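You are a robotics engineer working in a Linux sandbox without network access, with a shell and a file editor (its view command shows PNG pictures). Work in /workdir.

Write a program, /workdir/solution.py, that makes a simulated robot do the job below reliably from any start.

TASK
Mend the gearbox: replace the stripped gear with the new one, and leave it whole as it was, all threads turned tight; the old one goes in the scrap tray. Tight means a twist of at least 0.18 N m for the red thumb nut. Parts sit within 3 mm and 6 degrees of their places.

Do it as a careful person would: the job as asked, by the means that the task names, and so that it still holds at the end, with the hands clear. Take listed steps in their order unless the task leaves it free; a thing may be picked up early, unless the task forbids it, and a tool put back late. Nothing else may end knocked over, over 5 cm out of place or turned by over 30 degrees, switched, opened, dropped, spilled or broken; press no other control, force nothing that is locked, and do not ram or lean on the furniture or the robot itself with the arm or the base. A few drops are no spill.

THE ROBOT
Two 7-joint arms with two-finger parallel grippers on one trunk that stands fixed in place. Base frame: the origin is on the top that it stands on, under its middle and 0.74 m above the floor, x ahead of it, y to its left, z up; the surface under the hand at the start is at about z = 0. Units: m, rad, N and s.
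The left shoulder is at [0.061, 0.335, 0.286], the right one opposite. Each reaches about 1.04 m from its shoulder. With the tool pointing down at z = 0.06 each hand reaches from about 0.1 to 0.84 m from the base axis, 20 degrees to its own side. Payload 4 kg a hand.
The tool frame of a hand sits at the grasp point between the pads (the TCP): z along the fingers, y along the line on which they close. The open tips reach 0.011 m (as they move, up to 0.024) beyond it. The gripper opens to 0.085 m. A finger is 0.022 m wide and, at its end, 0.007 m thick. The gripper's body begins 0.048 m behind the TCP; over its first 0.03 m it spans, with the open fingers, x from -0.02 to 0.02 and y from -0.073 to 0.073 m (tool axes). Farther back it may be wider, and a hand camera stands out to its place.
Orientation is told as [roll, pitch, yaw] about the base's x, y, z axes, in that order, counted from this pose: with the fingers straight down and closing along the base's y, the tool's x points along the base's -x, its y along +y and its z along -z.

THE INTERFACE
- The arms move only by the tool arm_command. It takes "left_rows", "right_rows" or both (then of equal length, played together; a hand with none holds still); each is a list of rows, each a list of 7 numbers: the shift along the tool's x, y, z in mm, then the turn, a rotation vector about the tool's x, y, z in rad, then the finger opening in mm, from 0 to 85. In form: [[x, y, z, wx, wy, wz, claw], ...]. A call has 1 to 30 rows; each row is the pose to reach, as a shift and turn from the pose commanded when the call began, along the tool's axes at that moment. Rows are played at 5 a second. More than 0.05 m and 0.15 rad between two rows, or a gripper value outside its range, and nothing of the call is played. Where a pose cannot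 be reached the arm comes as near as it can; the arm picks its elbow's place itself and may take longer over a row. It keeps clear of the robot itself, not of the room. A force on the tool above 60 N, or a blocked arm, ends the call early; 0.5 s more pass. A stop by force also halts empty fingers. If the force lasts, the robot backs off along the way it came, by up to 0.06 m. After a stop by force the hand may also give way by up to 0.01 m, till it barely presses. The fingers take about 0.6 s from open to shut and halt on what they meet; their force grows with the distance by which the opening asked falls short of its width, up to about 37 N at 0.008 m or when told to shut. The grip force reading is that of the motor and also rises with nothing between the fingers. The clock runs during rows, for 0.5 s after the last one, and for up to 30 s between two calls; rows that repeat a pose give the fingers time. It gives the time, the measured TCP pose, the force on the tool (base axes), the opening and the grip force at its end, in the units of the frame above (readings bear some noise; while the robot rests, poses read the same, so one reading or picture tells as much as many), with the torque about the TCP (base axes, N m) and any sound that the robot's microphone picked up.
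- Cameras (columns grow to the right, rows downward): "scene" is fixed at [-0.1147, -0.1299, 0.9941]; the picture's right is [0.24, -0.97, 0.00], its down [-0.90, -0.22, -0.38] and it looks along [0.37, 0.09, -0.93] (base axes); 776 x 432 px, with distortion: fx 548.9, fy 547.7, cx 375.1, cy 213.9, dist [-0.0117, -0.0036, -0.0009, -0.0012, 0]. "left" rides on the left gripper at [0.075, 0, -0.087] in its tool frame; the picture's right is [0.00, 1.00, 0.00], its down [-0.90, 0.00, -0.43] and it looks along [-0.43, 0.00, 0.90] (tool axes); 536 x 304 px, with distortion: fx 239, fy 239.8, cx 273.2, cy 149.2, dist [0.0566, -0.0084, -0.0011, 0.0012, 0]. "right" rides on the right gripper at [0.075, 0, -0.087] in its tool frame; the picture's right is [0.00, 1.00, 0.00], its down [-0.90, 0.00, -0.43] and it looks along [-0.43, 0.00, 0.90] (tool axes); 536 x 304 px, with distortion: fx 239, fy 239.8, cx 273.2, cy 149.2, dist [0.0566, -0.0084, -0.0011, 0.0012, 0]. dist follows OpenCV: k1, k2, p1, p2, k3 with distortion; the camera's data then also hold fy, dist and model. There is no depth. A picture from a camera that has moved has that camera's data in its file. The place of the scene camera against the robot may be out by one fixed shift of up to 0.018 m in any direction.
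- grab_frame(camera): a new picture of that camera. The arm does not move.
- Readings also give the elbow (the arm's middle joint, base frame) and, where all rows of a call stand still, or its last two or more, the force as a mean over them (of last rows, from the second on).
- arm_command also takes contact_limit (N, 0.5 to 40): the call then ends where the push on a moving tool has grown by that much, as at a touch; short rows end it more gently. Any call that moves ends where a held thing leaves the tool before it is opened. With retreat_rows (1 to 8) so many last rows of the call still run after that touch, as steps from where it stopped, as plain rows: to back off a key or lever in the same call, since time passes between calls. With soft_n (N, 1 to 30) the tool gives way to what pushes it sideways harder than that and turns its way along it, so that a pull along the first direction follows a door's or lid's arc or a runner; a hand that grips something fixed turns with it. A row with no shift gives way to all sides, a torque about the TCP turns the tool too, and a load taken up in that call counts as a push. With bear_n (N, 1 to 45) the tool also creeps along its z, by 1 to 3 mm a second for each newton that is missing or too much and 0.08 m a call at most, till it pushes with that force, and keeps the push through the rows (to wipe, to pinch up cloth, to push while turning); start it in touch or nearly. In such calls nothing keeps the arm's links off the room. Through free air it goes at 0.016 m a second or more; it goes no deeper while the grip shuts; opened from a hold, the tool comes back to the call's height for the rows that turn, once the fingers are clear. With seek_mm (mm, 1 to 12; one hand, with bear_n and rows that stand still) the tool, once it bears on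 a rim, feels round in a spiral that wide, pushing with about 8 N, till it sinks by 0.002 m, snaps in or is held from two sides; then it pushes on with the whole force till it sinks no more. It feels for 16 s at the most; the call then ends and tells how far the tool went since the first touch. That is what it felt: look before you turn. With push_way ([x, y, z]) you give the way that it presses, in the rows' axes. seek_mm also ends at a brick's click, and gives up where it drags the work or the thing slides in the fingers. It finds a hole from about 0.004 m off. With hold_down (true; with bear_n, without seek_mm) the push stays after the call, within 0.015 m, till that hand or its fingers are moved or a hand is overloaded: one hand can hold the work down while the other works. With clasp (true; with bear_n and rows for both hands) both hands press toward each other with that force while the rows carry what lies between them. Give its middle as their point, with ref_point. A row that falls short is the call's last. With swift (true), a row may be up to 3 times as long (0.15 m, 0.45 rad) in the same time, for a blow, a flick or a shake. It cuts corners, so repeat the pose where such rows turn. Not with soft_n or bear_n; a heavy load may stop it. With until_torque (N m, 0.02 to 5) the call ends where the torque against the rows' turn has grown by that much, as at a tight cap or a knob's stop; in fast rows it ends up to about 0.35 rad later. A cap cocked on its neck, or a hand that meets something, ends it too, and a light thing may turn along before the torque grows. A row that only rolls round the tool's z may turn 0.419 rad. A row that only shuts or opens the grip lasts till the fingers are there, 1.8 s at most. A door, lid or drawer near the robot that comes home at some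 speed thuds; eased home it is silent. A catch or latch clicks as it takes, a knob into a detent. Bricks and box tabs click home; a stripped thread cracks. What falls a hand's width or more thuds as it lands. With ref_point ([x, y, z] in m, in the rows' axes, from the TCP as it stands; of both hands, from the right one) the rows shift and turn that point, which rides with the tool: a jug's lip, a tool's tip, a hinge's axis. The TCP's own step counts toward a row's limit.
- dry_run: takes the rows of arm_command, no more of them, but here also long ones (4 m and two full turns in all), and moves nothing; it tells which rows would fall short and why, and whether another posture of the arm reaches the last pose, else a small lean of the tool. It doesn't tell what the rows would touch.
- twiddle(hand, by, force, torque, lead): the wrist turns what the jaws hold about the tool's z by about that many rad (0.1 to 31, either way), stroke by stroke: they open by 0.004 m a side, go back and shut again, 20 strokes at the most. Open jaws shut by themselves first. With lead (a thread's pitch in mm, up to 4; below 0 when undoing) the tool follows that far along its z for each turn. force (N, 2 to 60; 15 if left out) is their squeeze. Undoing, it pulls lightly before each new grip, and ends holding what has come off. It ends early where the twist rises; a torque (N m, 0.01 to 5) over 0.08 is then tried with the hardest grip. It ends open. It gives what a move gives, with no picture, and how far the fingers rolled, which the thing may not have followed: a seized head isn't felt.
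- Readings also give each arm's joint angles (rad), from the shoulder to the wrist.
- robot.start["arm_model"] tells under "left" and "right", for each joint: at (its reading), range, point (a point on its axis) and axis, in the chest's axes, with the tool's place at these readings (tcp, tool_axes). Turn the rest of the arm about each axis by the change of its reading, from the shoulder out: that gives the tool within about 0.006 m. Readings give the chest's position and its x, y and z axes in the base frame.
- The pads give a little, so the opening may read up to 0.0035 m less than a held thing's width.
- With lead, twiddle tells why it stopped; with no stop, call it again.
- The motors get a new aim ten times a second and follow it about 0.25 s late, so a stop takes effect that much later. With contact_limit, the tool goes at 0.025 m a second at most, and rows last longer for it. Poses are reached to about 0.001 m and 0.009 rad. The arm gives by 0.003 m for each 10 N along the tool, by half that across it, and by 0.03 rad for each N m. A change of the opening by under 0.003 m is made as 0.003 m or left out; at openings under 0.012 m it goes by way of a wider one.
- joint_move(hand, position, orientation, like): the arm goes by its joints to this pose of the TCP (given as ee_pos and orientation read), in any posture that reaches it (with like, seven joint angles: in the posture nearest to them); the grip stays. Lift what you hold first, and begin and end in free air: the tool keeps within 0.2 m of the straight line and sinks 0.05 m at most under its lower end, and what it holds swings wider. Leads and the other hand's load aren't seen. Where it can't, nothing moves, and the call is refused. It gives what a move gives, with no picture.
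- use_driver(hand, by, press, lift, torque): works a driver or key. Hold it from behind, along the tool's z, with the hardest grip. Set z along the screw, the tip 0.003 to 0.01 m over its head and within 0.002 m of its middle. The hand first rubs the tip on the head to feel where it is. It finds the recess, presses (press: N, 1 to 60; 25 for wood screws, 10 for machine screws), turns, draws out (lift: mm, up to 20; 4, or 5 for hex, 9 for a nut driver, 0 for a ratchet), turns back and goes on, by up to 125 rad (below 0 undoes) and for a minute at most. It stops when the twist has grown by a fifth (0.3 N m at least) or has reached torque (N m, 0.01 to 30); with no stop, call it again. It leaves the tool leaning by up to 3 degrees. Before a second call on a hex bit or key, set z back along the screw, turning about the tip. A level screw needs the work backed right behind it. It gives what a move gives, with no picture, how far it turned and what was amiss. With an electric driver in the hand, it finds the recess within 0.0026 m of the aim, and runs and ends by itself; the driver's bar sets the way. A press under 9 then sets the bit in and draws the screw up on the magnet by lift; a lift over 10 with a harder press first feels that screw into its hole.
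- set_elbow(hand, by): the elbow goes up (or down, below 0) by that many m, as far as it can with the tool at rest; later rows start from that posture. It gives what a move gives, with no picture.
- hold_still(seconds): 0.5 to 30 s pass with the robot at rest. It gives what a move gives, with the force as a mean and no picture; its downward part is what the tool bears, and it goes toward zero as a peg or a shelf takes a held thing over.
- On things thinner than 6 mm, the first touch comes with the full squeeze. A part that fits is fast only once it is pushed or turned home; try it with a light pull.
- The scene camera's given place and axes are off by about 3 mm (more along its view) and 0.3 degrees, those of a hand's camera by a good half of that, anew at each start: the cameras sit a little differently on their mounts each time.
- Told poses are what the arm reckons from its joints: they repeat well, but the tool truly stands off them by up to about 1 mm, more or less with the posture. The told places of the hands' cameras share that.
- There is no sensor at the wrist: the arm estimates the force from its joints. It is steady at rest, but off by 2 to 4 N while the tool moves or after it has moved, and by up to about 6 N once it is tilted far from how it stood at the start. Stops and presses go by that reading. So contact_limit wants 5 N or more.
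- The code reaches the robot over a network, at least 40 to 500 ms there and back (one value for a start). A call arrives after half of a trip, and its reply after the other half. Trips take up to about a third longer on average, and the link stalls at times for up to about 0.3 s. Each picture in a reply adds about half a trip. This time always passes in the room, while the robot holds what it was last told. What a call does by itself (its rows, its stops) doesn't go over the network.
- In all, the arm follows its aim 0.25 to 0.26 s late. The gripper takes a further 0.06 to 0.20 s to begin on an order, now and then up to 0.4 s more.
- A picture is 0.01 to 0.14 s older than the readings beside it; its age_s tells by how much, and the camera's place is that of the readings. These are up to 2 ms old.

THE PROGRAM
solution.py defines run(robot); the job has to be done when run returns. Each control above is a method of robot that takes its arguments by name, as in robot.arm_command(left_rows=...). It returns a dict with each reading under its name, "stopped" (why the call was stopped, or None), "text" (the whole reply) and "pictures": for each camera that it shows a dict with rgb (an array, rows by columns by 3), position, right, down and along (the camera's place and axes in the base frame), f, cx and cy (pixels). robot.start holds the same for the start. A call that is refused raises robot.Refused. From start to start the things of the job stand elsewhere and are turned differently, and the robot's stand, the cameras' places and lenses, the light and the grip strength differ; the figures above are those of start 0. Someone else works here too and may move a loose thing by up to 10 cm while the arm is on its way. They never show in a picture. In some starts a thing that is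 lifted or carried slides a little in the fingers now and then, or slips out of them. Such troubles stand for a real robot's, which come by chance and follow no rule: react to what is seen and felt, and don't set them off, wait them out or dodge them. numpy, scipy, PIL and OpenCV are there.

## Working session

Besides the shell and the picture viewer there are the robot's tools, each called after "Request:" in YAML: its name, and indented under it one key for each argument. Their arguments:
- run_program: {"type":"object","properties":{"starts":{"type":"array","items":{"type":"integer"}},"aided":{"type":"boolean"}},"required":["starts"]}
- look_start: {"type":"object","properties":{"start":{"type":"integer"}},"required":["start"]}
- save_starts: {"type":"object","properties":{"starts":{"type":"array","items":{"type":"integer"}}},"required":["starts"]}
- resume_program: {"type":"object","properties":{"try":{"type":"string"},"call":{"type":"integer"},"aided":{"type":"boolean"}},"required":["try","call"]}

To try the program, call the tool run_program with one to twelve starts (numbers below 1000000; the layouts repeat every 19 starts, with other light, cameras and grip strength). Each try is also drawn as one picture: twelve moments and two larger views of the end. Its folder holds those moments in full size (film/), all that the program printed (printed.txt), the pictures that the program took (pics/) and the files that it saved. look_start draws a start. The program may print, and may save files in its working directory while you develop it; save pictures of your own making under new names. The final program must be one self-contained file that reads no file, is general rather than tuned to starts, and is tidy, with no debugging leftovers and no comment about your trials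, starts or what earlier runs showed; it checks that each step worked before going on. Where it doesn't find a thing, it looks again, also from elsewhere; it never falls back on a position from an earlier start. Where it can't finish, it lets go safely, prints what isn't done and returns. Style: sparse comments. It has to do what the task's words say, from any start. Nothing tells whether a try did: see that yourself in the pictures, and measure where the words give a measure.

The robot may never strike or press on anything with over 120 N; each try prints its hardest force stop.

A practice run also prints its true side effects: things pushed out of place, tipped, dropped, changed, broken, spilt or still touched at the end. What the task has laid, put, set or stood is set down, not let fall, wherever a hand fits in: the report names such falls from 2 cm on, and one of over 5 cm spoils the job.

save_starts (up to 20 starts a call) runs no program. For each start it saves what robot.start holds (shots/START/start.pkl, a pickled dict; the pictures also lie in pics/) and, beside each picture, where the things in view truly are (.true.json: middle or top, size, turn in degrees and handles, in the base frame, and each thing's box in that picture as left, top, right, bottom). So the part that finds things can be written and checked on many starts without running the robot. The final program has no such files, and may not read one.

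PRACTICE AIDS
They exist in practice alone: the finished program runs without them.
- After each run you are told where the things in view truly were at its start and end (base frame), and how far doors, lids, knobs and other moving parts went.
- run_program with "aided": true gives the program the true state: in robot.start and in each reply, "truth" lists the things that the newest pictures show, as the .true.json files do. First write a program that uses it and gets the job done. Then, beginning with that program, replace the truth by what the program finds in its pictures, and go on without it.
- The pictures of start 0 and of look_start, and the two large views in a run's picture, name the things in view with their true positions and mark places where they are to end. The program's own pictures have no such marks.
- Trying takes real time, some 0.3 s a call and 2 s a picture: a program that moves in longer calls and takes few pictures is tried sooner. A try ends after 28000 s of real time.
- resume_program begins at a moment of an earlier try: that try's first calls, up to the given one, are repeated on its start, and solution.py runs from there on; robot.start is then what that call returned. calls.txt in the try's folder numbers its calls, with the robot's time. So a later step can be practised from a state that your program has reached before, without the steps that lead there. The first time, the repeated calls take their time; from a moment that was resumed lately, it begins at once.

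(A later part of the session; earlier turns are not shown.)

```bash
cd /workdir; cat dev/p3.py
```

```text
# ---------------------------------------------------------------- the job

# How to get at a part: hand pose, opening, the tilt at which to set it down (None: it is pushed over) and cost.
Handhold = namedtuple('Handhold', 'pose opening last_tilt cost')

# A part in the fingers as it will be set down: its points and the next handhold about the place where it then stands,
# that place as seen from the TCP in the hand's level axes, and the hand's tilt and opening for letting go.
Hold = namedtuple('Hold', 'part points then offset tilt opening least_width')


def hand_poses(places, base, offset, tilt):
    """Hand poses that put a part, held at offset, at the places (x, y, hand's yaw)."""
    places = np.atleast_2d(places)
    xy = placed(-offset[None], places)[:, 0, :2]
    return np.column_stack([xy, places[:, 2], np.full(len(xy), base - offset[2]), np.full(len(xy), tilt)])


def axes_of(pose):
    return Rotation.from_rotvec(pose[3:]).as_matrix().T


class Part:
    """A loose part: its looks, its size, how it is gripped and where it stands."""
    TILTS = (-0.52, -0.39, -0.2, 0.0, 0.3, 0.65, 0.87, 1.0)

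    def __init__(self, name, shape, sure, form, leans, size, width, opening, grip_height, held_shape=None):
        self.name, self.shape, self.held_shape, self.sure = name, shape, held_shape or shape, sure
        self.form, self.leans, self.solid = form, leans, np.concatenate([cue.points for cue in form])
        self.length, self.breadth, self.height = size
        self.width, self.opening, self.grip_height = width, opening, grip_height
        self.overlap = self.height + TIP - grip_height
        self.round = self.length == self.breadth
        self.pose, self.base, self.fitted, self.astray = np.zeros(3), 0.0, False, False
        self.regrips, self.failed = 0, []

    def underside(self):
        if self.round:
            return np.concatenate([circle(self.length / 2, 0, count=12)[0], circle(self.length / 5, 0, count=4)[0]])
        return slab(-self.length / 2, self.length / 2, self.breadth / 2, 0)

    def blocks(self):
        top = self.base + self.height
        return [post(self.pose, self.length / 2, top) if self.round else block(self.pose, self.length, self.breadth, top)]

    def hold(self, tilt=0.0, along=0.0):
        """The usual hold on the upright part."""
        tip = self.grip_height - TIP + 0.011 * abs(math.sin(tilt))
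        offset = np.array([along - TIP * math.sin(tilt), 0, -tip - TIP * math.cos(tilt)])
        then = Handhold(np.array([0, 0, 0, self.grip_height, 0]), self.opening, 0.0, 0.0)
        return Hold(self, self.underside(), then, offset, tilt, self.opening, self.width - 0.004)

    def repeats(self, poses):
        """How many failed grips each of the hand poses is much like."""
        return sum(abs(wrap(poses[:, 2] - pose[2], PI)) + abs(poses[:, 4] - pose[4]) < 0.4 for pose in self.failed)

    def topples(self, pose):
        """The level way in which a cover on its side is to be pushed over, else None."""
        along, _, axis = axes_of(pose)
        return None if self.round or abs(axis[2]) > 0.3 or abs(along[2]) > 0.1 else heading(bearing(-axis))

    def handholds(self, pose):
        """The ways to bring the part from a free pose nearer to upright."""
        (along, _, axis), solid = axes_of(pose), posed(self.solid, pose)[0]
        found = []

        def add(point, yaw, tilt, last_tilt, opening, cost=0.0):
            closing = np.array([*heading(yaw + PI / 2), 0])
            depth = min(0.005, (point[2] - solid[:, 2].min() - 0.001 - 0.011 * abs(math.sin(tilt))) / math.cos(tilt))
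            tcp = point + (TIP - depth) * np.array([*(math.sin(tilt) * heading(yaw)), math.cos(tilt)])
            if last_tilt is not None:
                new_along, new_axis = Rotation.from_rotvec(closing * (last_tilt - tilt)).apply([along, axis])
                cost += (math.acos(np.clip(new_axis[2], -1, 1)) + (0 if self.round else 2 * abs(new_along[2]))
                         + 0.2 * abs(tilt) + 0.1 * abs(last_tilt))
            if depth > -0.001:
                found.append(Handhold(np.array([*tcp[:2], yaw, tcp[2], tilt]), opening, last_tilt, cost))

        if self.round:
            middle = pose[:3] + axis * self.solid[:32, 2].mean()
            yaws = bearing(axis) + np.arange(16) * PI / 8
        else:
            middle = pose[:3] + [0, 0, 0.012 * (1 - abs(axis[2]))]
            yaws = bearing(along) + np.array([0, PI])
        for yaw, tilt, last_tilt in grid(yaws, self.TILTS, self.TILTS):
            closing = np.array([*heading(yaw + PI / 2), 0])
            across = (solid - middle) @ closing
            askew = abs(closing @ axis) * self.round
            if abs(last_tilt - tilt) <= (1.45 if askew < 0.25 else 0):
                add(middle + closing * (across.max() + across.min()) / 2, yaw, tilt, last_tilt,
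                    round((np.ptp(across) + 0.014) / 0.004) * 0.004, askew)
        if not self.round and axis[2] < -0.93:
            for end, side in grid([-0.057, 0.057], [-PI / 2, PI / 2]):
                yaw = bearing(along) + side
                for tilt in -0.39, -0.52:
                    add(pose[:3] + end * along + [*(0.006 * heading(yaw)), 0.007], yaw, tilt, 1.0, 0.024)
        if (way := self.topples(pose)) is not None:
            for turn in 0, PI:
                add(np.array([*(pose[:2] - 0.032 * way), pose[2] + 0.014]), bearing(way) + turn, 0.0, None, 0.048)
        return found

    def sweep(self, pose):
        """Its points in a free pose, and where they will be if it is pushed over."""
        solid, way = posed(self.solid, pose)[0], self.topples(pose)
        return solid if way is None else np.concatenate([solid + [*(shift * way), 0] for shift in (0, 0.028, 0.056)])


class Job:
    TABLE = [0.19, -0.04, 0], (0.26, 0.37)
    SURVEY = [(0.2, 0.07, PI / 2), (0.2, -0.07, PI / 2), (0.2, -0.23, PI / 2)]
    SECOND_SURVEY = [(0.24, -0.2, 2.9), (0.24, 0.05, 2.9), (0.32, 0.14, 1.6), (0.26, 0.05, 0.3), (0.26, -0.2, 0.0)]
    FOUND, DOUBTFUL = 0.65, 0.52

    def __init__(self, robot):
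        self.robot, self.arm, self.bench = robot, Arm(robot, 'left'), Bench()
        self.mount, self.tint, self.leaflet, self.held = np.zeros(6), None, np.empty((0, 3)), None
        self.nuts = [Part(name, nut_shape, 0.45, wheel_form('red', 0.0128, NUT_HEIGHT / 2), (0, 0.75, PI / 2, PI),
                          (0.026, 0.026, NUT_HEIGHT), 0.0256, 0.038, 0.0278) for name in ('first nut', 'second nut')]
        self.cover = Part('cover', cover_shape, 0.45, cover_form(), (0, PI / 2, PI),
                          (0.158, 0.055, COVER_HEIGHT), 0.0547, 0.07, 0.0305)
        gear = (0, PI / 2, 2.22, PI), (0.036, 0.036, GEAR_HEIGHT), 0.015, 0.028, 0.0355, bore_shape
        self.new_gear = Part('new gear', gear_shape, 0.95, wheel_form('cream', 0.0168, -GEAR_HEIGHT / 2), *gear)
        self.old_gear = Part('stripped gear', old_gear_shape, 1.0, wheel_form('brown', 0.0168, -GEAR_HEIGHT / 2), *gear)
        self.parts = [self.cover, *self.nuts, self.new_gear, self.old_gear]

    # ---- looking

    def look(self):
        return View(self.robot.grab_frame(camera='left')['pictures']['left'], self.mount, self.tint)

    def look_past(self):
        """A view without the leaflet, which has pictures of the parts, and without the open fingers."""
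        view, pose = self.look(), self.arm.pose
        for side in (-1, 1):
            finger = grid([-0.014, 0.014], side * np.linspace(0.04, 0.075, 5), np.linspace(-0.014, 0.04, 9))
            view.mask_out(placed(finger + [0, 0, pose[3]], pose)[0])
        view.mask_out(self.leaflet)
        return view

    def survey(self, places):
        self.arm.claw = 0.085
        self.go(self.arm.height(0.33))
        views = []
        for place in places:
            self.arm.move(np.array([*place, 0.33, 0]))
            self.arm.raise_elbow()
            views.append(self.look_past())
        return views

    def note(self, part, pose, base, fitted=False):
        part.pose, part.base, part.fitted, part.astray = np.array(pose[:3], float), base, fitted, False
        self.bench.blocks[part.name] = part.blocks()

    def note_astray(self, part, points):
        part.pose[:2], part.fitted, part.astray = points[:, :2].mean(axis=0), False, True
        self.bench.blocks[part.name] = [heap(points)]

    def note_lost(self, part):
        part.fitted, part.astray = False, True
        self.bench.blocks.pop(part.name, None)

    def fit_tray(self, views, guess, span):
        pose, score = fit(views, tray_shape(), guess, span, PI / 2, 0.012, 0.002)
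        if score > 0.45:
            self.tray = pose
            self.bench.blocks['tray'] = [
                block(pose, 0.11, 0.09, TRAY_FLOOR), *[block(pose, 0.008, 0.09, 0.023, x) for x in (-0.051, 0.051)],
                *[block(pose + [0, 0, PI / 2], 0.008, 0.11, 0.023, x) for x in (-0.041, 0.041)]]
        return score > 0.45

    def clear_of_others(self, part, base=0.0):
        """A test for flat poses at which the part could be standing."""
        ignore = (part.name, 'kept free', 'unknown')
        return lambda poses: self.bench.floor(poses, np.zeros((1, 3)), 0.008, ignore) <= base + 1e-4

    def find_things(self):
        self.arm.move(self.arm.height(max(self.arm.aim[2], 0.33)))
        Arm(self.robot, 'right').swing(0.22, -0.7, 1.6, 0.4)
        self.arm.swing(0.2, 0.06, PI / 2, 0.38)
        pictures = []
        for places in (self.SURVEY, self.SECOND_SURVEY):
            pictures += [view.picture for view in self.survey(places)]
            missing = self.read_survey(pictures)
            if not missing:
                return
        raise Trouble(f'the {missing} is not to be seen')

    def read_survey(self, pictures):
        """Finds the things of the job in the pictures; gives the name of one that is missing."""
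        views = [View(picture) for picture in pictures]
        self.box, score = fit(views, box_shape(), [0.2, -0.05, PI / 2], (0.15, 0.22), PI / 2, 0.009, 0.001)
        if score < 0.35:
            return 'gearbox'
        self.tint = table_tint(views, rectangle(0.23, 0.115, 0), self.box)
        self.views = views = [View(picture, tint=self.tint) for picture in pictures]
        self.bench.blocks['gearbox'] = [block(self.box, 0.196, 0.08, 0.06)]
        foot, score = fit(views, leaflet_shape(), [0.35, -0.05, 0], (0.2, 0.3), 0.6, 0.018, 0.002)
        if score > 0.45:
            face = grid(np.linspace(0, 1, 20), np.linspace(-0.5, 0.5, 20))[:, [0, 1, 0]]
            self.leaflet = placed(face * [LEAFLET_LEAN, LEAFLET_WIDTH, LEAFLET_HEIGHT], foot)[0]
            self.bench.blocks['leaflet'] = [
                block(foot, LEAFLET_DEPTH - k * LEAFLET_LEAN + 0.004, LEAFLET_WIDTH + 0.012,
                      (k + 0.04) * LEAFLET_HEIGHT + 0.004, (LEAFLET_DEPTH + k * LEAFLET_LEAN - 0.004) / 2)
                for k in np.arange(0, 1, 0.04)]
        if not self.fit_tray(views, *self.TABLE):
            return 'scrap tray'
        gear, score = fit(views, gear_shape(0), *self.TABLE, 0, 0.003, 0.001, self.clear_of_others(self.new_gear))
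        if score < self.new_gear.sure:
            return 'new gear'
        self.note(self.new_gear, gear, 0.0)
        return None

    def measure_gearbox(self):
        """Sights both nuts from close by, which also tells how the camera sits on the hand."""
        places = placed(np.array([[STUD, 0, 0], [-STUD, 0, 0]]), self.box)[0, :, :2]
        yaw = self.box[2] + PI * round((self.arm.easy_yaw(self.box) - 0.5 - self.box[2]) / PI)
        places = places[np.argsort(-places @ heading(yaw))]
        easy = self.arm.easy_yaw(places[0])
        self.arm.claw, sightings = 0.05, []
        for xy, turn, z, seen in [(self.box, yaw, 0.17, (0, 1)), (places[1], yaw, 0.1, (1,)), (self.box, yaw, 0.1, (1,)),
                                  *[(places[0], easy + turn, 0.1, (0,)) for turn in (1.5, 0, -1.5)]]:
            self.travel(np.array([*xy[:2], turn, z, 0]))
            view = self.look()
            for k in seen:
                pose, score = fit([view], nut_shape(NUT_SEAT), [*places[k], 0], 0.012)
                if score > self.nuts[k].sure:
                    sightings.append((view.picture, k, pose[:2]))
        if len(sightings) < 5:
            raise Trouble('the nuts are not to be seen on the gearbox')
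        self.mount, self.studs = calibrate(sightings, places)
        self.box = np.array([*self.studs.mean(axis=0), yaw + wrap(bearing(self.studs[0] - self.studs[1]) - yaw)])
        self.bench.blocks['gearbox'] = [block(self.box, 0.196, 0.08, 0.005), block(self.box, 0.16, 0.06, 0.013)]
        self.bench.blocks['studs'] = [post(stud, 0.008, 0.054) for stud in self.studs]
        self.bench.blocks['gears'] = [block(self.box, 0.102, 0.046, 0.037)]
        self.note(self.cover, self.box, COVER_SEAT, fitted=True)
        for nut, stud in zip(self.nuts, self.studs):
            self.note(nut, [*stud, 0], NUT_SEAT, fitted=True)

    def sight(self, part):
        """Looks for the part about where it was last known to be."""
        pose, score = fit([self.look()], part.shape(part.base), part.pose, 0.02, 0 if part.round else 0.3,
                          allowed=self.clear_of_others(part, part.base))
        seen = score > part.sure * (0.7 if part.base else 1)
        if seen:
            self.note(part, pose, part.base)
        return seen

    def hunt(self, part, views, middle, span, not_at=()):
        point, ignore = np.zeros((1, 3)), (part.name, 'kept free', 'unknown')
        taken = [*not_at, *[np.array([*other.pose[:2], other.base + other.height / 2]) for other in self.parts
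                            if other.round and part.round and not other.astray]]

        def settle(poses):
            lowest = posed(part.solid, poses)[..., 2].min(axis=1)
            support = self.bench.floor(poses[:, :3], point, part.length / 2, (*ignore, 'leaflet', 'robot'))
            poses[:, 2] += np.clip(lowest, 0, support) - lowest
            possible = self.bench.floor(poses[:, :3], point, 0, ignore) < poses[:, 2] + 0.025
            for place in taken:
                possible &= np.linalg.norm(poses[:, :3] - place[:3], axis=1) > 0.75 * part.breadth
            return poses, possible

        pose, score = hunt(views, part.form, part.leans, np.array(middle), span, settle)
        if axes_of(pose)[0, :2] @ heading(part.pose[2]) < 0:
            pose[3:] = (Rotation.from_rotvec(pose[3:]) * Rotation.from_rotvec([0, 0, PI])).as_rotvec()
        return pose, score

    def inspect(self, part):
        """Looks at a stray part from three sides; gives its free pose and the score."""
        self.arm.claw, views = 0.085, []
        height = self.bench.blocks[part.name][0][1] + 0.05 + part.length / 3
        for yaw in self.arm.easy_yaw(part.pose) + np.array([-1.6, 0, 1.6]):
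            offsets = grid(*[np.linspace(-0.08, 0.08, 5)] * 2, np.linspace(-0.6, 0.6, 5), [0], [0])
            poses = offsets + [*part.pose[:2], yaw, 0, 0]
            poses[:, 3] = np.maximum(self.bench.floor(poses, hand_body(0.085), 0.012) + 0.01, height)
< truncated lines 275-498 >
        self.arm.move(self.arm.pose + up(0.015), step=0.008)
        if proud > 0.0018:
            self.note(part, part.pose, part.base + proud, fitted=True)
            raise Mishap(f'the {part.name} stands proud')

    # ---- mishaps

    def insist(self, what, step):
        """Runs a step, and after a mishap sets things right and runs it again."""
        for attempt in range(12):
            try:
                if attempt:
                    self.free_hand()
                    for part in self.parts:
                        if part.astray:
                            self.set_right(part)
                return step()
            except Mishap as mishap:
                print(f'{mishap}; trying again')
        raise Trouble(f'{what} keeps going wrong')

    def free_hand(self):
        if self.holding():
            part = self.held.part
            self.go(self.arm.pose + up(0.02), step=0.005)
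            self.put_aside()
            part.astray = True
        elif self.held:
            part, self.held = self.held.part, None
            part.pose[2] = self.arm.yaw + part.pose[2] * part.astray
            self.note_lost(part)

    def set_right(self, part):
        """Finds a stray part and, step by step, stands it upright on the bare table."""
        self.bench.blocks.pop('unknown', None)
        for _ in range(9):
            pose = self.locate(part)
            base, upright = posed(part.solid, pose)[0, :, 2].min(), axes_of(pose)[2, 2] > math.cos(0.35 if part.round else 0.1)
            place = np.array([*pose[:2], part.pose[2]])
            if part is self.old_gear and base < 0.015 and self.in_tray(place):
                return self.note(part, place, TRAY_FLOOR)
            if part in self.nuts and np.linalg.norm(pose[:2] - self.studs[self.nuts.index(part)]) < 0.003 and upright:
                return self.note(part, place, NUT_SEAT, fitted=True)
            if upright and base < 0.005 and self.bench.floor(place[None], part.underside(), 0, (part.name, 'kept free')) <= 0:
                return self.note(part, place, 0.0)
            self.work_on(part, pose)
        raise Trouble(f'the {part.name} cannot be stood upright')

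    def choose_handhold(self, part, pose):
        """Where nothing has room, the hand goes straight down as far as it gets."""
        ignore, holds = (part.name, 'kept free'), part.handholds(pose)
        if self.bench.floor(np.zeros((1, 3)), part.sweep(pose) * [1, 1, 0], 0.004, ignore) > 0:
            holds = [hold for hold in holds if hold.last_tilt is not None]
        poses = self.arm.easiest(np.array([hold.pose for hold in holds]))
        openings, cost = np.array([hold.opening for hold in holds]), np.array([hold.cost for hold in holds])
        for opening in np.unique(openings):
            some, body = openings == opening, hand_body(opening)
            room = self.bench.room(poses[some] + up(0.002), body, ignore)
            lack = self.bench.floor(poses[some], body, 0.001, ignore) - poses[some, 3]
            cost[some] += np.where(room > 0, -30 * room, 4 + 100 * lack + 5 * abs(poses[some, 4]))
        cost += 0.05 * abs(poses[:, 2] - self.arm.easy_yaw(poses)) + 1.5 * part.repeats(poses)
        i = self.best(poses, np.where(self.arm.reaches(poses), cost, np.inf), f'get at the {part.name}')
        return holds[i]._replace(pose=poses[i])

    def work_on(self, part, pose):
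        """Grips a part that lies in a free pose, turns it and sets it down where there is room; or pushes it over."""
        arm, handhold = self.arm, self.choose_handhold(part, pose)
        arm.claw = handhold.opening
        self.travel(handhold.pose + up(0.05))
        left = arm.lower(handhold.pose[3], limit=8)
        if left > 0.001:
            arm.move(arm.pose + up(0.001))
        if left < 0.008 and handhold.last_tilt is None:
            way = part.topples(pose)
            arc = [(0.005, 0), (0.012, 0.007), (0.022, 0.012), (0.052, 0.012)]
            arm.move(*[arm.pose + [*(ahead * way), 0, rise, 0] for ahead, rise in arc], step=0.004, contact_limit=10)
            self.note_astray(part, posed(part.solid, pose)[0] + [*(0.043 * way), 0])
            return self.go(arm.pose + up(0.03))
        if left < 0.008:
            arm.grip(0)
            if arm.width > handhold.opening / 2 - 0.014 and arm.comes_up():
                self.take(self.stray_hold(part, pose, handhold))
                self.go(arm.pose + up(0.02), step=0.005)
                return self.put_aside()
            arm.grip(handhold.opening)
        part.failed.append(handhold.pose)
        self.go(arm.pose + up(0.04), step=0.01)

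    def stray_hold(self, part, pose, handhold):
        x, y, yaw, _, tilt = handhold.pose
        turn = Rotation.from_euler('zy', [-yaw, handhold.last_tilt - tilt])
        middle = turn.apply(pose[:3] - [x, y, self.arm.at[2] - 0.005])
        rest = np.array([0, 0, 0, *(turn * Rotation.from_rotvec(pose[3:])).as_rotvec()])
        rest[2] = -posed(part.solid, rest)[0, :, 2].min()
        part.pose[2] = bearing(axes_of(rest)[0])
        then = min(part.handholds(rest), key=lambda each: each.cost)
        return Hold(part, part.sweep(rest), then, middle - rest[:3], handhold.last_tilt, handhold.opening,
                    handhold.opening / 2 - 0.014)

    # ---- the threads

    def stroke_start(self, stud, z, turn):
        return np.array([*stud, self.arm.easy_yaw(stud) - 0.2 + turn, z, 0])

    def unscrew(self, nut, stud):
        arm, z = self.arm, NUT_SEAT + nut.grip_height
        arm.claw = nut.opening
        self.travel(self.stroke_start(stud, z + 0.022, -1.5))
        if arm.lower(z, limit=10) > 0.003:
            raise Mishap('the fingers do not get round the nut')
        for stroke in range(1, 30):
            arm.grip(0, gripping=True)
            if abs(arm.width - nut.width) > 0.003:
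                arm.grip(nut.opening)
                self.note_lost(nut)
                raise Mishap(f'the {nut.name} is not on its stud')
            arm.roll(-3.0, lead=PITCH, gripping=True)
            if stroke > 8 and arm.comes_up():
                return self.take(nut.hold())
            arm.claw = nut.opening
            arm.roll(3.0)
            self.go(self.stroke_start(stud, z + PITCH * min(stroke * 3.0 / (2 * PI), THREAD_TURNS), -1.5))
        raise Trouble(f'the {nut.name} does not come off')

    def start_nut(self, nut, stud):
        """Sets the nut on its stud and turns it till it has caught; tells how many turns that took."""
        arm, mouth = self.arm, NUT_SEAT + THREAD_TURNS * PITCH
        self.pick_square(nut)
        self.slide_on(self.hold_over(self.stroke_start(stud, 0, 1.0)[:3], mouth, 0.008), 0.0018)
        yaw, along = arm.yaw, self.held.offset[0]
        arm.press(5)
        arm.roll(2.4, rate=0.2 if abs(along) < 0.0001 else 0.14, about=(-along, 0), bear_n=4)
        self.check_hold()
        if arm.comes_up():
            raise Mishap(f'the {nut.name} does not take the thread')
        self.held = None
        self.note(nut, [*stud, 0], mouth, fitted=True)
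        arm.grip(nut.opening)
        return (yaw - arm.yaw) / (2 * PI)

    def grip_to_tighten(self, nut, stud, turns, claw):
        start = self.stroke_start(stud, NUT_SEAT + nut.grip_height + PITCH * max(THREAD_TURNS - turns, 0), 1.5)
        self.arm.claw = nut.opening
        self.arm.roll(self.arm.yaw - start[2])
        self.go(start)
        self.arm.grip(claw, gripping=True)
        if abs(self.arm.width - nut.width) > 0.003:
            self.arm.grip(nut.opening)
            self.note_lost(nut)
            raise Mishap(f'the {nut.name} has left its stud')

    def tighten(self, nut, stud, turns):
        """Runs the nut down till three strokes in a row are stopped by the twist, then turns till the pads slip."""
        arm, stops, felt = self.arm, 0, False
        while stops < 3 and turns < THREAD_TURNS + 3:
            running = turns < THREAD_TURNS - 1
            self.grip_to_tighten(nut, stud, turns, nut.width - 0.005 if running else 0)
            yaw = arm.yaw
            free = arm.roll(3.0 if running else 2.8, 0.4 if running else 0.1, PITCH, gripping=True,
                            until_torque=0.35 if turns < THREAD_TURNS + 0.5 else 0.26)
            turns += (yaw - arm.yaw) / (2 * PI)
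            stops = 0 if free else stops + 1 if yaw - arm.yaw < 1.2 else 1
            felt |= not (free or running)
        self.grip_to_tighten(nut, stud, turns, 0)
        arm.roll(1.4, 0.05, gripping=True)
        self.let_go(nut.hold(), [*stud, 0], NUT_SEAT, fitted=True)
        self.check_seat(nut, NUT_SEAT + NUT_HEIGHT)
        if not felt:
            raise Trouble(f'the {nut.name} does not come tight')

    # ---- the steps

    def take_nuts_off(self):
        if all(nut.fitted for nut in self.nuts):
            place = self.free_place(self.cover.hold(0, 0.009))
            self.bench.blocks['kept free'] = [block(place, 0.16, 0.09, COVER_HEIGHT)]
        for nut, stud in zip(self.nuts, self.studs):
            if nut.fitted:
                self.unscrew(nut, stud)
                self.go(self.arm.pose + up(0.008), step=0.004)
                self.put_aside()
        del self.bench.blocks['kept free']

    def take_cover_off(self):
        if self.cover.fitted:
            self.pick(self.cover)
            self.go(self.arm.pose + up(0.03), step=0.004)
            self.put_aside()

    def find_old_gear(self):
        self.arm.claw = self.old_gear.opening
        sides = np.array([[*(self.box[:2] + s * IDLER * heading(self.box[2])), 0] for s in (1, -1)])
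        for ahead, z in (0.02, 0.1), (0.05, 0.12), (-0.01, 0.14):
            self.travel(np.array([*(self.box[:2] + ahead * heading(self.box[2])), self.box[2], z, 0]))
            scores = likeness(self.look(), self.old_gear.shape(GEAR_SEAT)[:2], sides, 0.002)
            if scores.max() > 0.5:
                self.pin = sides[np.argmax(scores), :2]
                return self.note(self.old_gear, [*self.pin, 0], GEAR_SEAT, fitted=True)
        raise Trouble('the stripped gear is not to be seen')

    def tray_place(self):
        spots = placed(grid([-0.02, -0.01, 0, 0.01, 0.02], [-0.012, 0, 0.012], [0]), self.tray)[0, :, :2]
        easy = self.arm.easy_yaw(self.tray)
        places = np.array([[*spot, easy + turn] for spot in spots for turn in np.arange(-2.3, 2.31, 0.23)])
        poses = hand_poses(places, TRAY_FLOOR, self.held.offset, self.held.tilt)
        room = self.bench.room(poses, hand_body(self.old_gear.opening), ('tray',))
        cost = 10 * np.linalg.norm(places[:, :2] - self.tray[:2], axis=1) + 0.1 * abs(places[:, 2] - easy) - 60 * room
        cost = np.where(self.arm.reaches(poses), cost + 5 * (room == 0), np.inf)
        return places[self.best(poses, cost, 'reach the tray')]

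    def in_tray(self, place):
        offset = place[:2] - self.tray[:2]
        return abs(offset @ heading(self.tray[2])) < 0.045 and abs(offset @ heading(self.tray[2] + PI / 2)) < 0.035

    def scrap_old_gear(self):
        gear = self.old_gear
        if 'tray' not in self.bench.blocks:
            self.search_tray()
        if self.in_tray(gear.pose):
            return
        self.pick(gear, self.box[2])
        self.go(self.arm.pose + up(0.028), step=0.004)
        for _ in range(4):
            place, expected = self.tray_place(), self.tray
            self.travel(hand_poses(place, 0.06, self.held.offset, self.held.tilt)[0])
            self.sight_tray()
            if np.linalg.norm(self.tray[:2] - expected[:2]) < 0.008:
                break
        self.put_down(place, TRAY_FLOOR)
        self.go(self.arm.height(0.11))
        self.sight_tray()
        if not (self.sight(gear) and self.in_tray(gear.pose)):
            gear.astray = True
            raise Mishap('the stripped gear is not seen in the tray')

    def sight_tray(self):
        if not self.fit_tray([self.look()], self.tray, 0.12):
            del self.bench.blocks['tray']
            raise Mishap('the scrap tray is not where it was')

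    def fit_new_gear(self):
        gear, arm = self.new_gear, self.arm
        self.pick_square(gear)
        yaws = self.box[2] + np.arange(-0.6, 0.61, 0.05)
        poses = hand_poses(grid(self.pin[:1], self.pin[1:], yaws), GEAR_SEAT, self.held.offset, 0)
        room = self.bench.room(poses, hand_body(gear.opening), ('gears', 'studs'))
        room = np.convolve(room, np.ones(5) / 5, 'same')
        yaw = yaws[np.argmax(room - 0.002 * abs(yaws - self.box[2]))]
        seated = self.hold_over([*self.pin, yaw], GEAR_SEAT, 0.026)
        self.slide_on(seated, 0.011)
        for turn in (0.08, -0.16, 0.22, -0.28, 0.28, -0.28, 0.28, -0.28):
            if arm.at[2] - seated[3] < 0.0015:
                break
            arm.roll(turn, 0.025, about=(-self.held.offset[0], 0), bear_n=5)
        else:
            raise Mishap('the teeth do not mesh')
        self.check_hold()
        self.let_go(self.held, [*self.pin, 0], GEAR_SEAT, fitted=True)
        self.check_seat(gear, PIN_TOP)

    def put_cover_on(self):
        self.pick_square(self.cover)
        self.slide_on(self.hold_over(self.box, COVER_SEAT, 0.044), 0.002)
        self.let_go(self.held, self.box, COVER_SEAT, fitted=True)
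        self.check_seat(self.cover, COVER_SEAT + COVER_HEIGHT)

    def put_nut_on(self, k):
        nut, stud = self.nuts[k], self.studs[k]
        if nut.fitted:
            self.unscrew(nut, stud)
            raise Mishap(f'the {nut.name} has to be started afresh')
        self.tighten(nut, stud, self.start_nut(nut, stud))

    def stand_back(self):
        """Sets down whatever is held, and raises the hand clear."""
        if self.holding():
            try:
                self.insist('freeing the hand', self.free_hand)
            except Exception:
                self.arm.lower(-self.held.offset[2], past=0.006)
        self.held = None
        self.arm.grip(min(max(self.arm.width + 0.012, self.arm.claw), 0.085))
        self.arm.move(self.arm.height(max(self.arm.aim[2], 0.33)))
        self.arm.move(np.array([0.24, 0.06, 2.0, 0.35, 0]))


def run(robot):
    job = Job(robot)
    steps = {'finding the parts': job.find_things, 'measuring the gearbox': job.measure_gearbox,
             'taking the nuts off': job.take_nuts_off, 'taking the cover off': job.take_cover_off,
             'finding the stripped gear': job.find_old_gear, 'scrapping the stripped gear': job.scrap_old_gear,
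             'fitting the new gear': job.fit_new_gear, 'putting the cover on': job.put_cover_on,
             'tightening the first nut': lambda: job.put_nut_on(0),
             'tightening the second nut': lambda: job.put_nut_on(1)}
    try:
        for what in list(steps):
            job.insist(what, steps[what])
            del steps[what]
        print('The gearbox is mended.')
    except Exception as error:
        print(f'Stopped: {error}. Not done: {", ".join(steps)}.')
    job.stand_back()
```

```bash
cd /workdir; sed -n 270,502p dev/p3.py
```

```text
        height = self.bench.blocks[part.name][0][1] + 0.05 + part.length / 3
        for yaw in self.arm.easy_yaw(part.pose) + np.array([-1.6, 0, 1.6]):
            offsets = grid(*[np.linspace(-0.08, 0.08, 5)] * 2, np.linspace(-0.6, 0.6, 5), [0], [0])
            poses = offsets + [*part.pose[:2], yaw, 0, 0]
            poses[:, 3] = np.maximum(self.bench.floor(poses, hand_body(0.085), 0.012) + 0.01, height)
            cost = poses[:, 3] + np.linalg.norm(offsets[:, :3] * [1.5, 1.5, 0.04], axis=1)
            cost[~self.arm.reaches(poses) | (poses[:, 3] > 0.35)] = np.inf
            if np.isfinite(cost.min()):
                self.travel(poses[self.best(poses, cost, f'look at the {part.name}')])
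                views.append(self.look_past())
        return self.hunt(part, views, part.pose, 0.02 + part.length / 4) if views else (None, 0.0)

    def locate(self, part):
        """The free pose of a stray part: where it was put, or else anywhere on the table."""
        finds = [self.inspect(part)] if part.name in self.bench.blocks else []
        views, tried = [], []
        for places in self.SURVEY, (), self.SECOND_SURVEY, ():
            if finds and finds[-1][1] > self.FOUND:
                break
            views += self.survey(places) if places else []
            tried.append(self.hunt(part, views, *self.TABLE, tried)[0])
            self.note_astray(part, posed(part.solid, tried[-1])[0])
            finds.append(self.inspect(part))
        pose, score = max(finds, key=lambda find: find[1])
        if score < self.DOUBTFUL:
            raise Trouble(f'the {part.name} is not to be seen')
        self.note_astray(part, posed(part.solid, pose)[0])
        part.pose[2] += wrap(bearing(axes_of(pose)[0]) - part.pose[2])
        return pose

    def search_tray(self):
        if not any(self.fit_tray(self.survey(places), *self.TABLE) for places in (self.SURVEY, self.SECOND_SURVEY)):
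            raise Trouble('the scrap tray is not to be seen')

    # ---- handling

    def holding(self):
        return self.held is not None and self.arm.width > self.held.least_width

    def check_hold(self):
        if self.held and not self.holding():
            raise Mishap(f'the {self.held.part.name} slipped out')

    def go(self, *poses, **options):
        done = self.arm.move(*poses, **options)
        self.check_hold()
        if not done:
            raise Mishap('the hand did not get where it was sent')

    def way_to(self, goal):
        """The route for the hand and what it holds, with room for that to slide down in the fingers."""
        body, hold = hand_body(max(self.arm.claw, self.arm.width)), self.held
        if hold:
            load = tilted(hold.points + hold.offset, -hold.tilt) - [0, 0, 0.6 * hold.part.overlap]
            body = np.concatenate([body, load])
        return self.bench.route(self.arm, goal, body, ('kept free',))

    def travel(self, goal):
        path = self.way_to(goal)
        if path[0, 3] - self.arm.aim[2] > 0.002:
            self.go(path[0], step=0.01 if self.held else 0.03)
        for some in np.array_split(path, len(path) // 5 + 1 if path[:, 4].any() else 1):
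            self.go(*some)
            self.arm.raise_elbow()
        if path[-1, 3] - goal[3] > 0.001 and self.arm.lower(goal[3], limit=10) > 0.003:
            self.check_hold()
            raise Mishap('something is in the way of the hand')
        self.check_hold()

    def best(self, poses, cost, what):
        """The cheapest of the hand poses that the arm can get to."""
        tried = []
        for i in np.argsort(cost):
            if len(tried) > 25 or not np.isfinite(cost[i]):
                break
            if all(np.linalg.norm((poses[i] - pose) * [15, 15, 1, 0, 3]) > 0.25 for pose in tried):
                if self.arm.can_follow([*self.way_to(poses[i]), poses[i]]):
                    return i
                tried.append(poses[i])
        raise Trouble(f'there is no room to {what}')

    def choose_grip(self, part, yaw):
        """A hand pose for gripping the part where it stands, and the hold that it gives."""
        easy = self.arm.easy_yaw(part.pose)
        ignore = (part.name, 'kept free', *(('gears', 'studs') if part.fitted else ()))
        if not part.round:
            yaws, slides = part.pose[2] + PI * np.arange(-3, 4), (0, 0.006, 0.012, 0.018)
        elif part.fitted:
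            yaws, slides = self.box[2] + np.arange(-0.6, 0.61, 0.1), (0,)
        else:
            yaws, slides = easy + np.arange(-2.6, 2.61, 0.13), (0,)
        reversed_ = (not part.round) * (np.cos(yaws - part.pose[2]) < 0)
        poses, holds, cost = [], [], []
        for tilt in (0,) if part.fitted else (0, -0.13, 0.13, -0.26, 0.26, -0.39, 0.39, -0.52, 0.52):
            for slide in slides:
                hold = part.hold(tilt, slide)
                some = hand_poses(grid(part.pose[:1], part.pose[1:2], yaws), part.base, hold.offset, tilt)
                room = self.bench.room(some, hand_body(part.opening), ignore)
                price = (0.15 * abs(yaws - (easy if yaw is None else yaw)) + 10 * slide - 60 * room
                         + 5 * (room == 0) + 4 * reversed_ + 0.7 * (tilt != 0) + abs(tilt) + part.repeats(some))
                poses.append(some)
                holds += [hold] * len(some)
                cost.append(np.where(self.arm.reaches(some), price, np.inf))
        poses = np.concatenate(poses)
        i = self.best(poses, np.concatenate(cost), f'grip the {part.name}')
        return poses[i], holds[i]

    def take(self, hold):
        self.held, hold.part.failed = hold, []
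        del self.bench.blocks[hold.part.name]

    def pick(self, part, yaw=None):
        arm = self.arm
        for _ in range(4):
            arm.claw = part.opening
            pose, hold = self.choose_grip(part, yaw)
            self.travel(pose + up(0.045))
            if not part.fitted:
                expected = part.pose
                if not self.sight(part):
                    self.note_lost(part)
                    raise Mishap(f'the {part.name} is not where it was')
                if np.linalg.norm((part.pose - expected) * [1, 1, 0.07]) > 0.008:
                    continue
                turn = pose[2] if part.round else pose[2] + wrap(part.pose[2] - pose[2], PI)
                pose = hand_poses([*part.pose[:2], turn], part.base, hold.offset, pose[4])[0]
                self.go(pose + up(0.04))
            if arm.lower(pose[3], limit=10) < 0.003:
                arm.grip(0, gripping=part.fitted)
                if abs(arm.width - part.width) < 0.0025:
                    return self.take(hold)
                arm.grip(part.opening)
            part.failed.append(pose)
            self.go(arm.height(pose[3] + 0.045), step=0.01)
            if not part.fitted:
                break
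        part.astray, part.fitted = True, False
        raise Mishap(f'the {part.name} cannot be gripped as it stands')

    def pick_square(self, part):
        """Grips the part straight from above, moving it to a clear place first if need be."""
        for _ in range(4):
            self.pick(part)
            if self.held.tilt == 0:
                return
            self.put_aside()
        raise Trouble(f'the {part.name} cannot be gripped from above')

    def bare(self, points, places):
        """Whether the table was seen to be empty under the points at each place."""
        seen = np.nan_to_num([view.sample('table', placed(points, places)) for view in self.views]).max(axis=0)
        return (seen > 0.4).mean(axis=1) > 0.95

    def free_place(self, hold):
        """A place (x, y, hand's yaw) on the table for the held part, with room for the hand to take it again."""
        places = grid(np.arange(0.1, 0.43, 0.015), np.arange(-0.34, 0.27, 0.015), np.arange(0, 4.3, PI / 12))
        strain = abs(places[:, 2] - self.arm.easy_yaw(places))
        poses = hand_poses(places, 0, hold.offset, hold.tilt)
        then = np.tile(hold.then.pose, (len(places), 1))
        then[:, :2], then[:, 2] = placed(then[:1, :3], places)[:, 0, :2], then[:, 2] + places[:, 2]
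        then = self.arm.easiest(then)
        keep = (strain < (1.9 if hold.part.astray else 1.2)) & self.arm.reaches(poses) & self.arm.reaches(then)
        keep &= np.linalg.norm(places[:, :2] - self.arm.shoulder, axis=1) > 0.27
        keep &= self.bench.floor(places, hold.points * [1, 1, 0], 0.012) <= 0
        if not keep.any():
            raise Trouble(f'there is no room to put the {hold.part.name} down')
        places, strain, poses, then = places[keep], strain[keep], poses[keep], then[keep]
        room = np.minimum(self.bench.room(poses + up(0.005 * hold.part.astray), hand_body(hold.opening)),
                          self.bench.room(then + up(0.002 * hold.part.astray), hand_body(hold.then.opening)))
        cost = (np.linalg.norm(places[:, :2] - self.box[:2], axis=1) + 0.03 * strain - 20 * room
                + 0.3 * ~self.bare(hold.points * [1.1, 1.2, 0], places))
        return places[self.best(poses, np.where(room > 0.004, cost, np.inf), f'put the {hold.part.name} down')]

    def let_go(self, hold, place, base, fitted=False):
        self.held = None
        self.arm.grip(hold.opening)
        if hold.part.astray:
            self.note_astray(hold.part, placed(hold.points[:len(hold.part.solid)], place)[0])
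            hold.part.pose[2] += place[2]
        else:
            self.note(hold.part, place, base, fitted)
        self.go(self.arm.drawn_back(0.035), step=0.01)

    def put_down(self, place, base):
        """An early touch means something in the way; at two places running, that the part hangs low."""
        hold, part, blocks = self.held, self.held.part, self.bench.blocks
        pose = hand_poses(place, base, hold.offset, hold.tilt)[0]
        self.travel(pose + up(0.04 + 0.6 * part.overlap))
        left = self.arm.lower(pose[3], past=0.012, limit=6)
        self.check_hold()
        if blocks.pop('unknown', None) is None and left > (0.012 if part.astray else 0.005):
            blocks['unknown'] = [post(place, part.breadth / 2, base + left)]
            raise Mishap(f'something is in the way of the {part.name}')
        self.let_go(hold, place, base)

    def put_aside(self):
        self.put_down(self.free_place(self.held), 0.0)

    def hold_over(self, place, base, gap):
        """Brings the held part to gap over its seat, by how it is seen to lie in the fingers; gives the seated pose."""
        part, offset, arm = self.held.part, self.held.offset, self.arm
        self.travel(hand_poses(place, base + gap + 0.006, offset, 0)[0])
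        hand = np.array([*arm.at[:2], bearing(-arm.at_axes[:, 0])])
        guess = [*placed(offset[None], hand)[0, 0, :2], hand[2]]
        pose, score = fit([self.look()], part.held_shape(arm.at[2] + offset[2]), guess, 0.009, 0, 0.001)
        if (score < 0.3 or np.linalg.norm(pose[:2] - guess[:2]) > 0.0025) and part.regrips < 2:
            part.regrips += 1
            raise Mishap(f'the {part.name} has slid in the fingers')
        if score > 0.3:
            offset[0] = (pose - hand)[:2] @ heading(hand[2])
        seated = hand_poses(place, base, offset, 0)[0]
        self.go(seated + up(gap))
        return seated

    def slide_on(self, seated, slack):
        """Lowers the held part over its pin or studs till within slack of the seated height."""
        arm = self.arm
        if arm.lower(seated[3], past=0.003) > slack:
            self.check_hold()
            arm.press(8, seek_mm=3)
        self.check_hold()
        if arm.at[2] - seated[3] > slack:
            raise Mishap(f'the {self.held.part.name} does not go on')

    def check_seat(self, part, top):
        """Feels with the shut fingers that the fitted part stands no higher than it should."""
        self.arm.grip(0)
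        self.go(np.array([*part.pose[:2], self.arm.yaw, self.arm.aim[2], 0]))
        proud = self.arm.lower(top + TIP, past=0.004, limit=6)
        self.arm.move(self.arm.pose + up(0.015), step=0.008)
        if proud > 0.0018:
            self.note(part, part.pose, part.base + proud, fitted=True)
            raise Mishap(f'the {part.name} stands proud')
```

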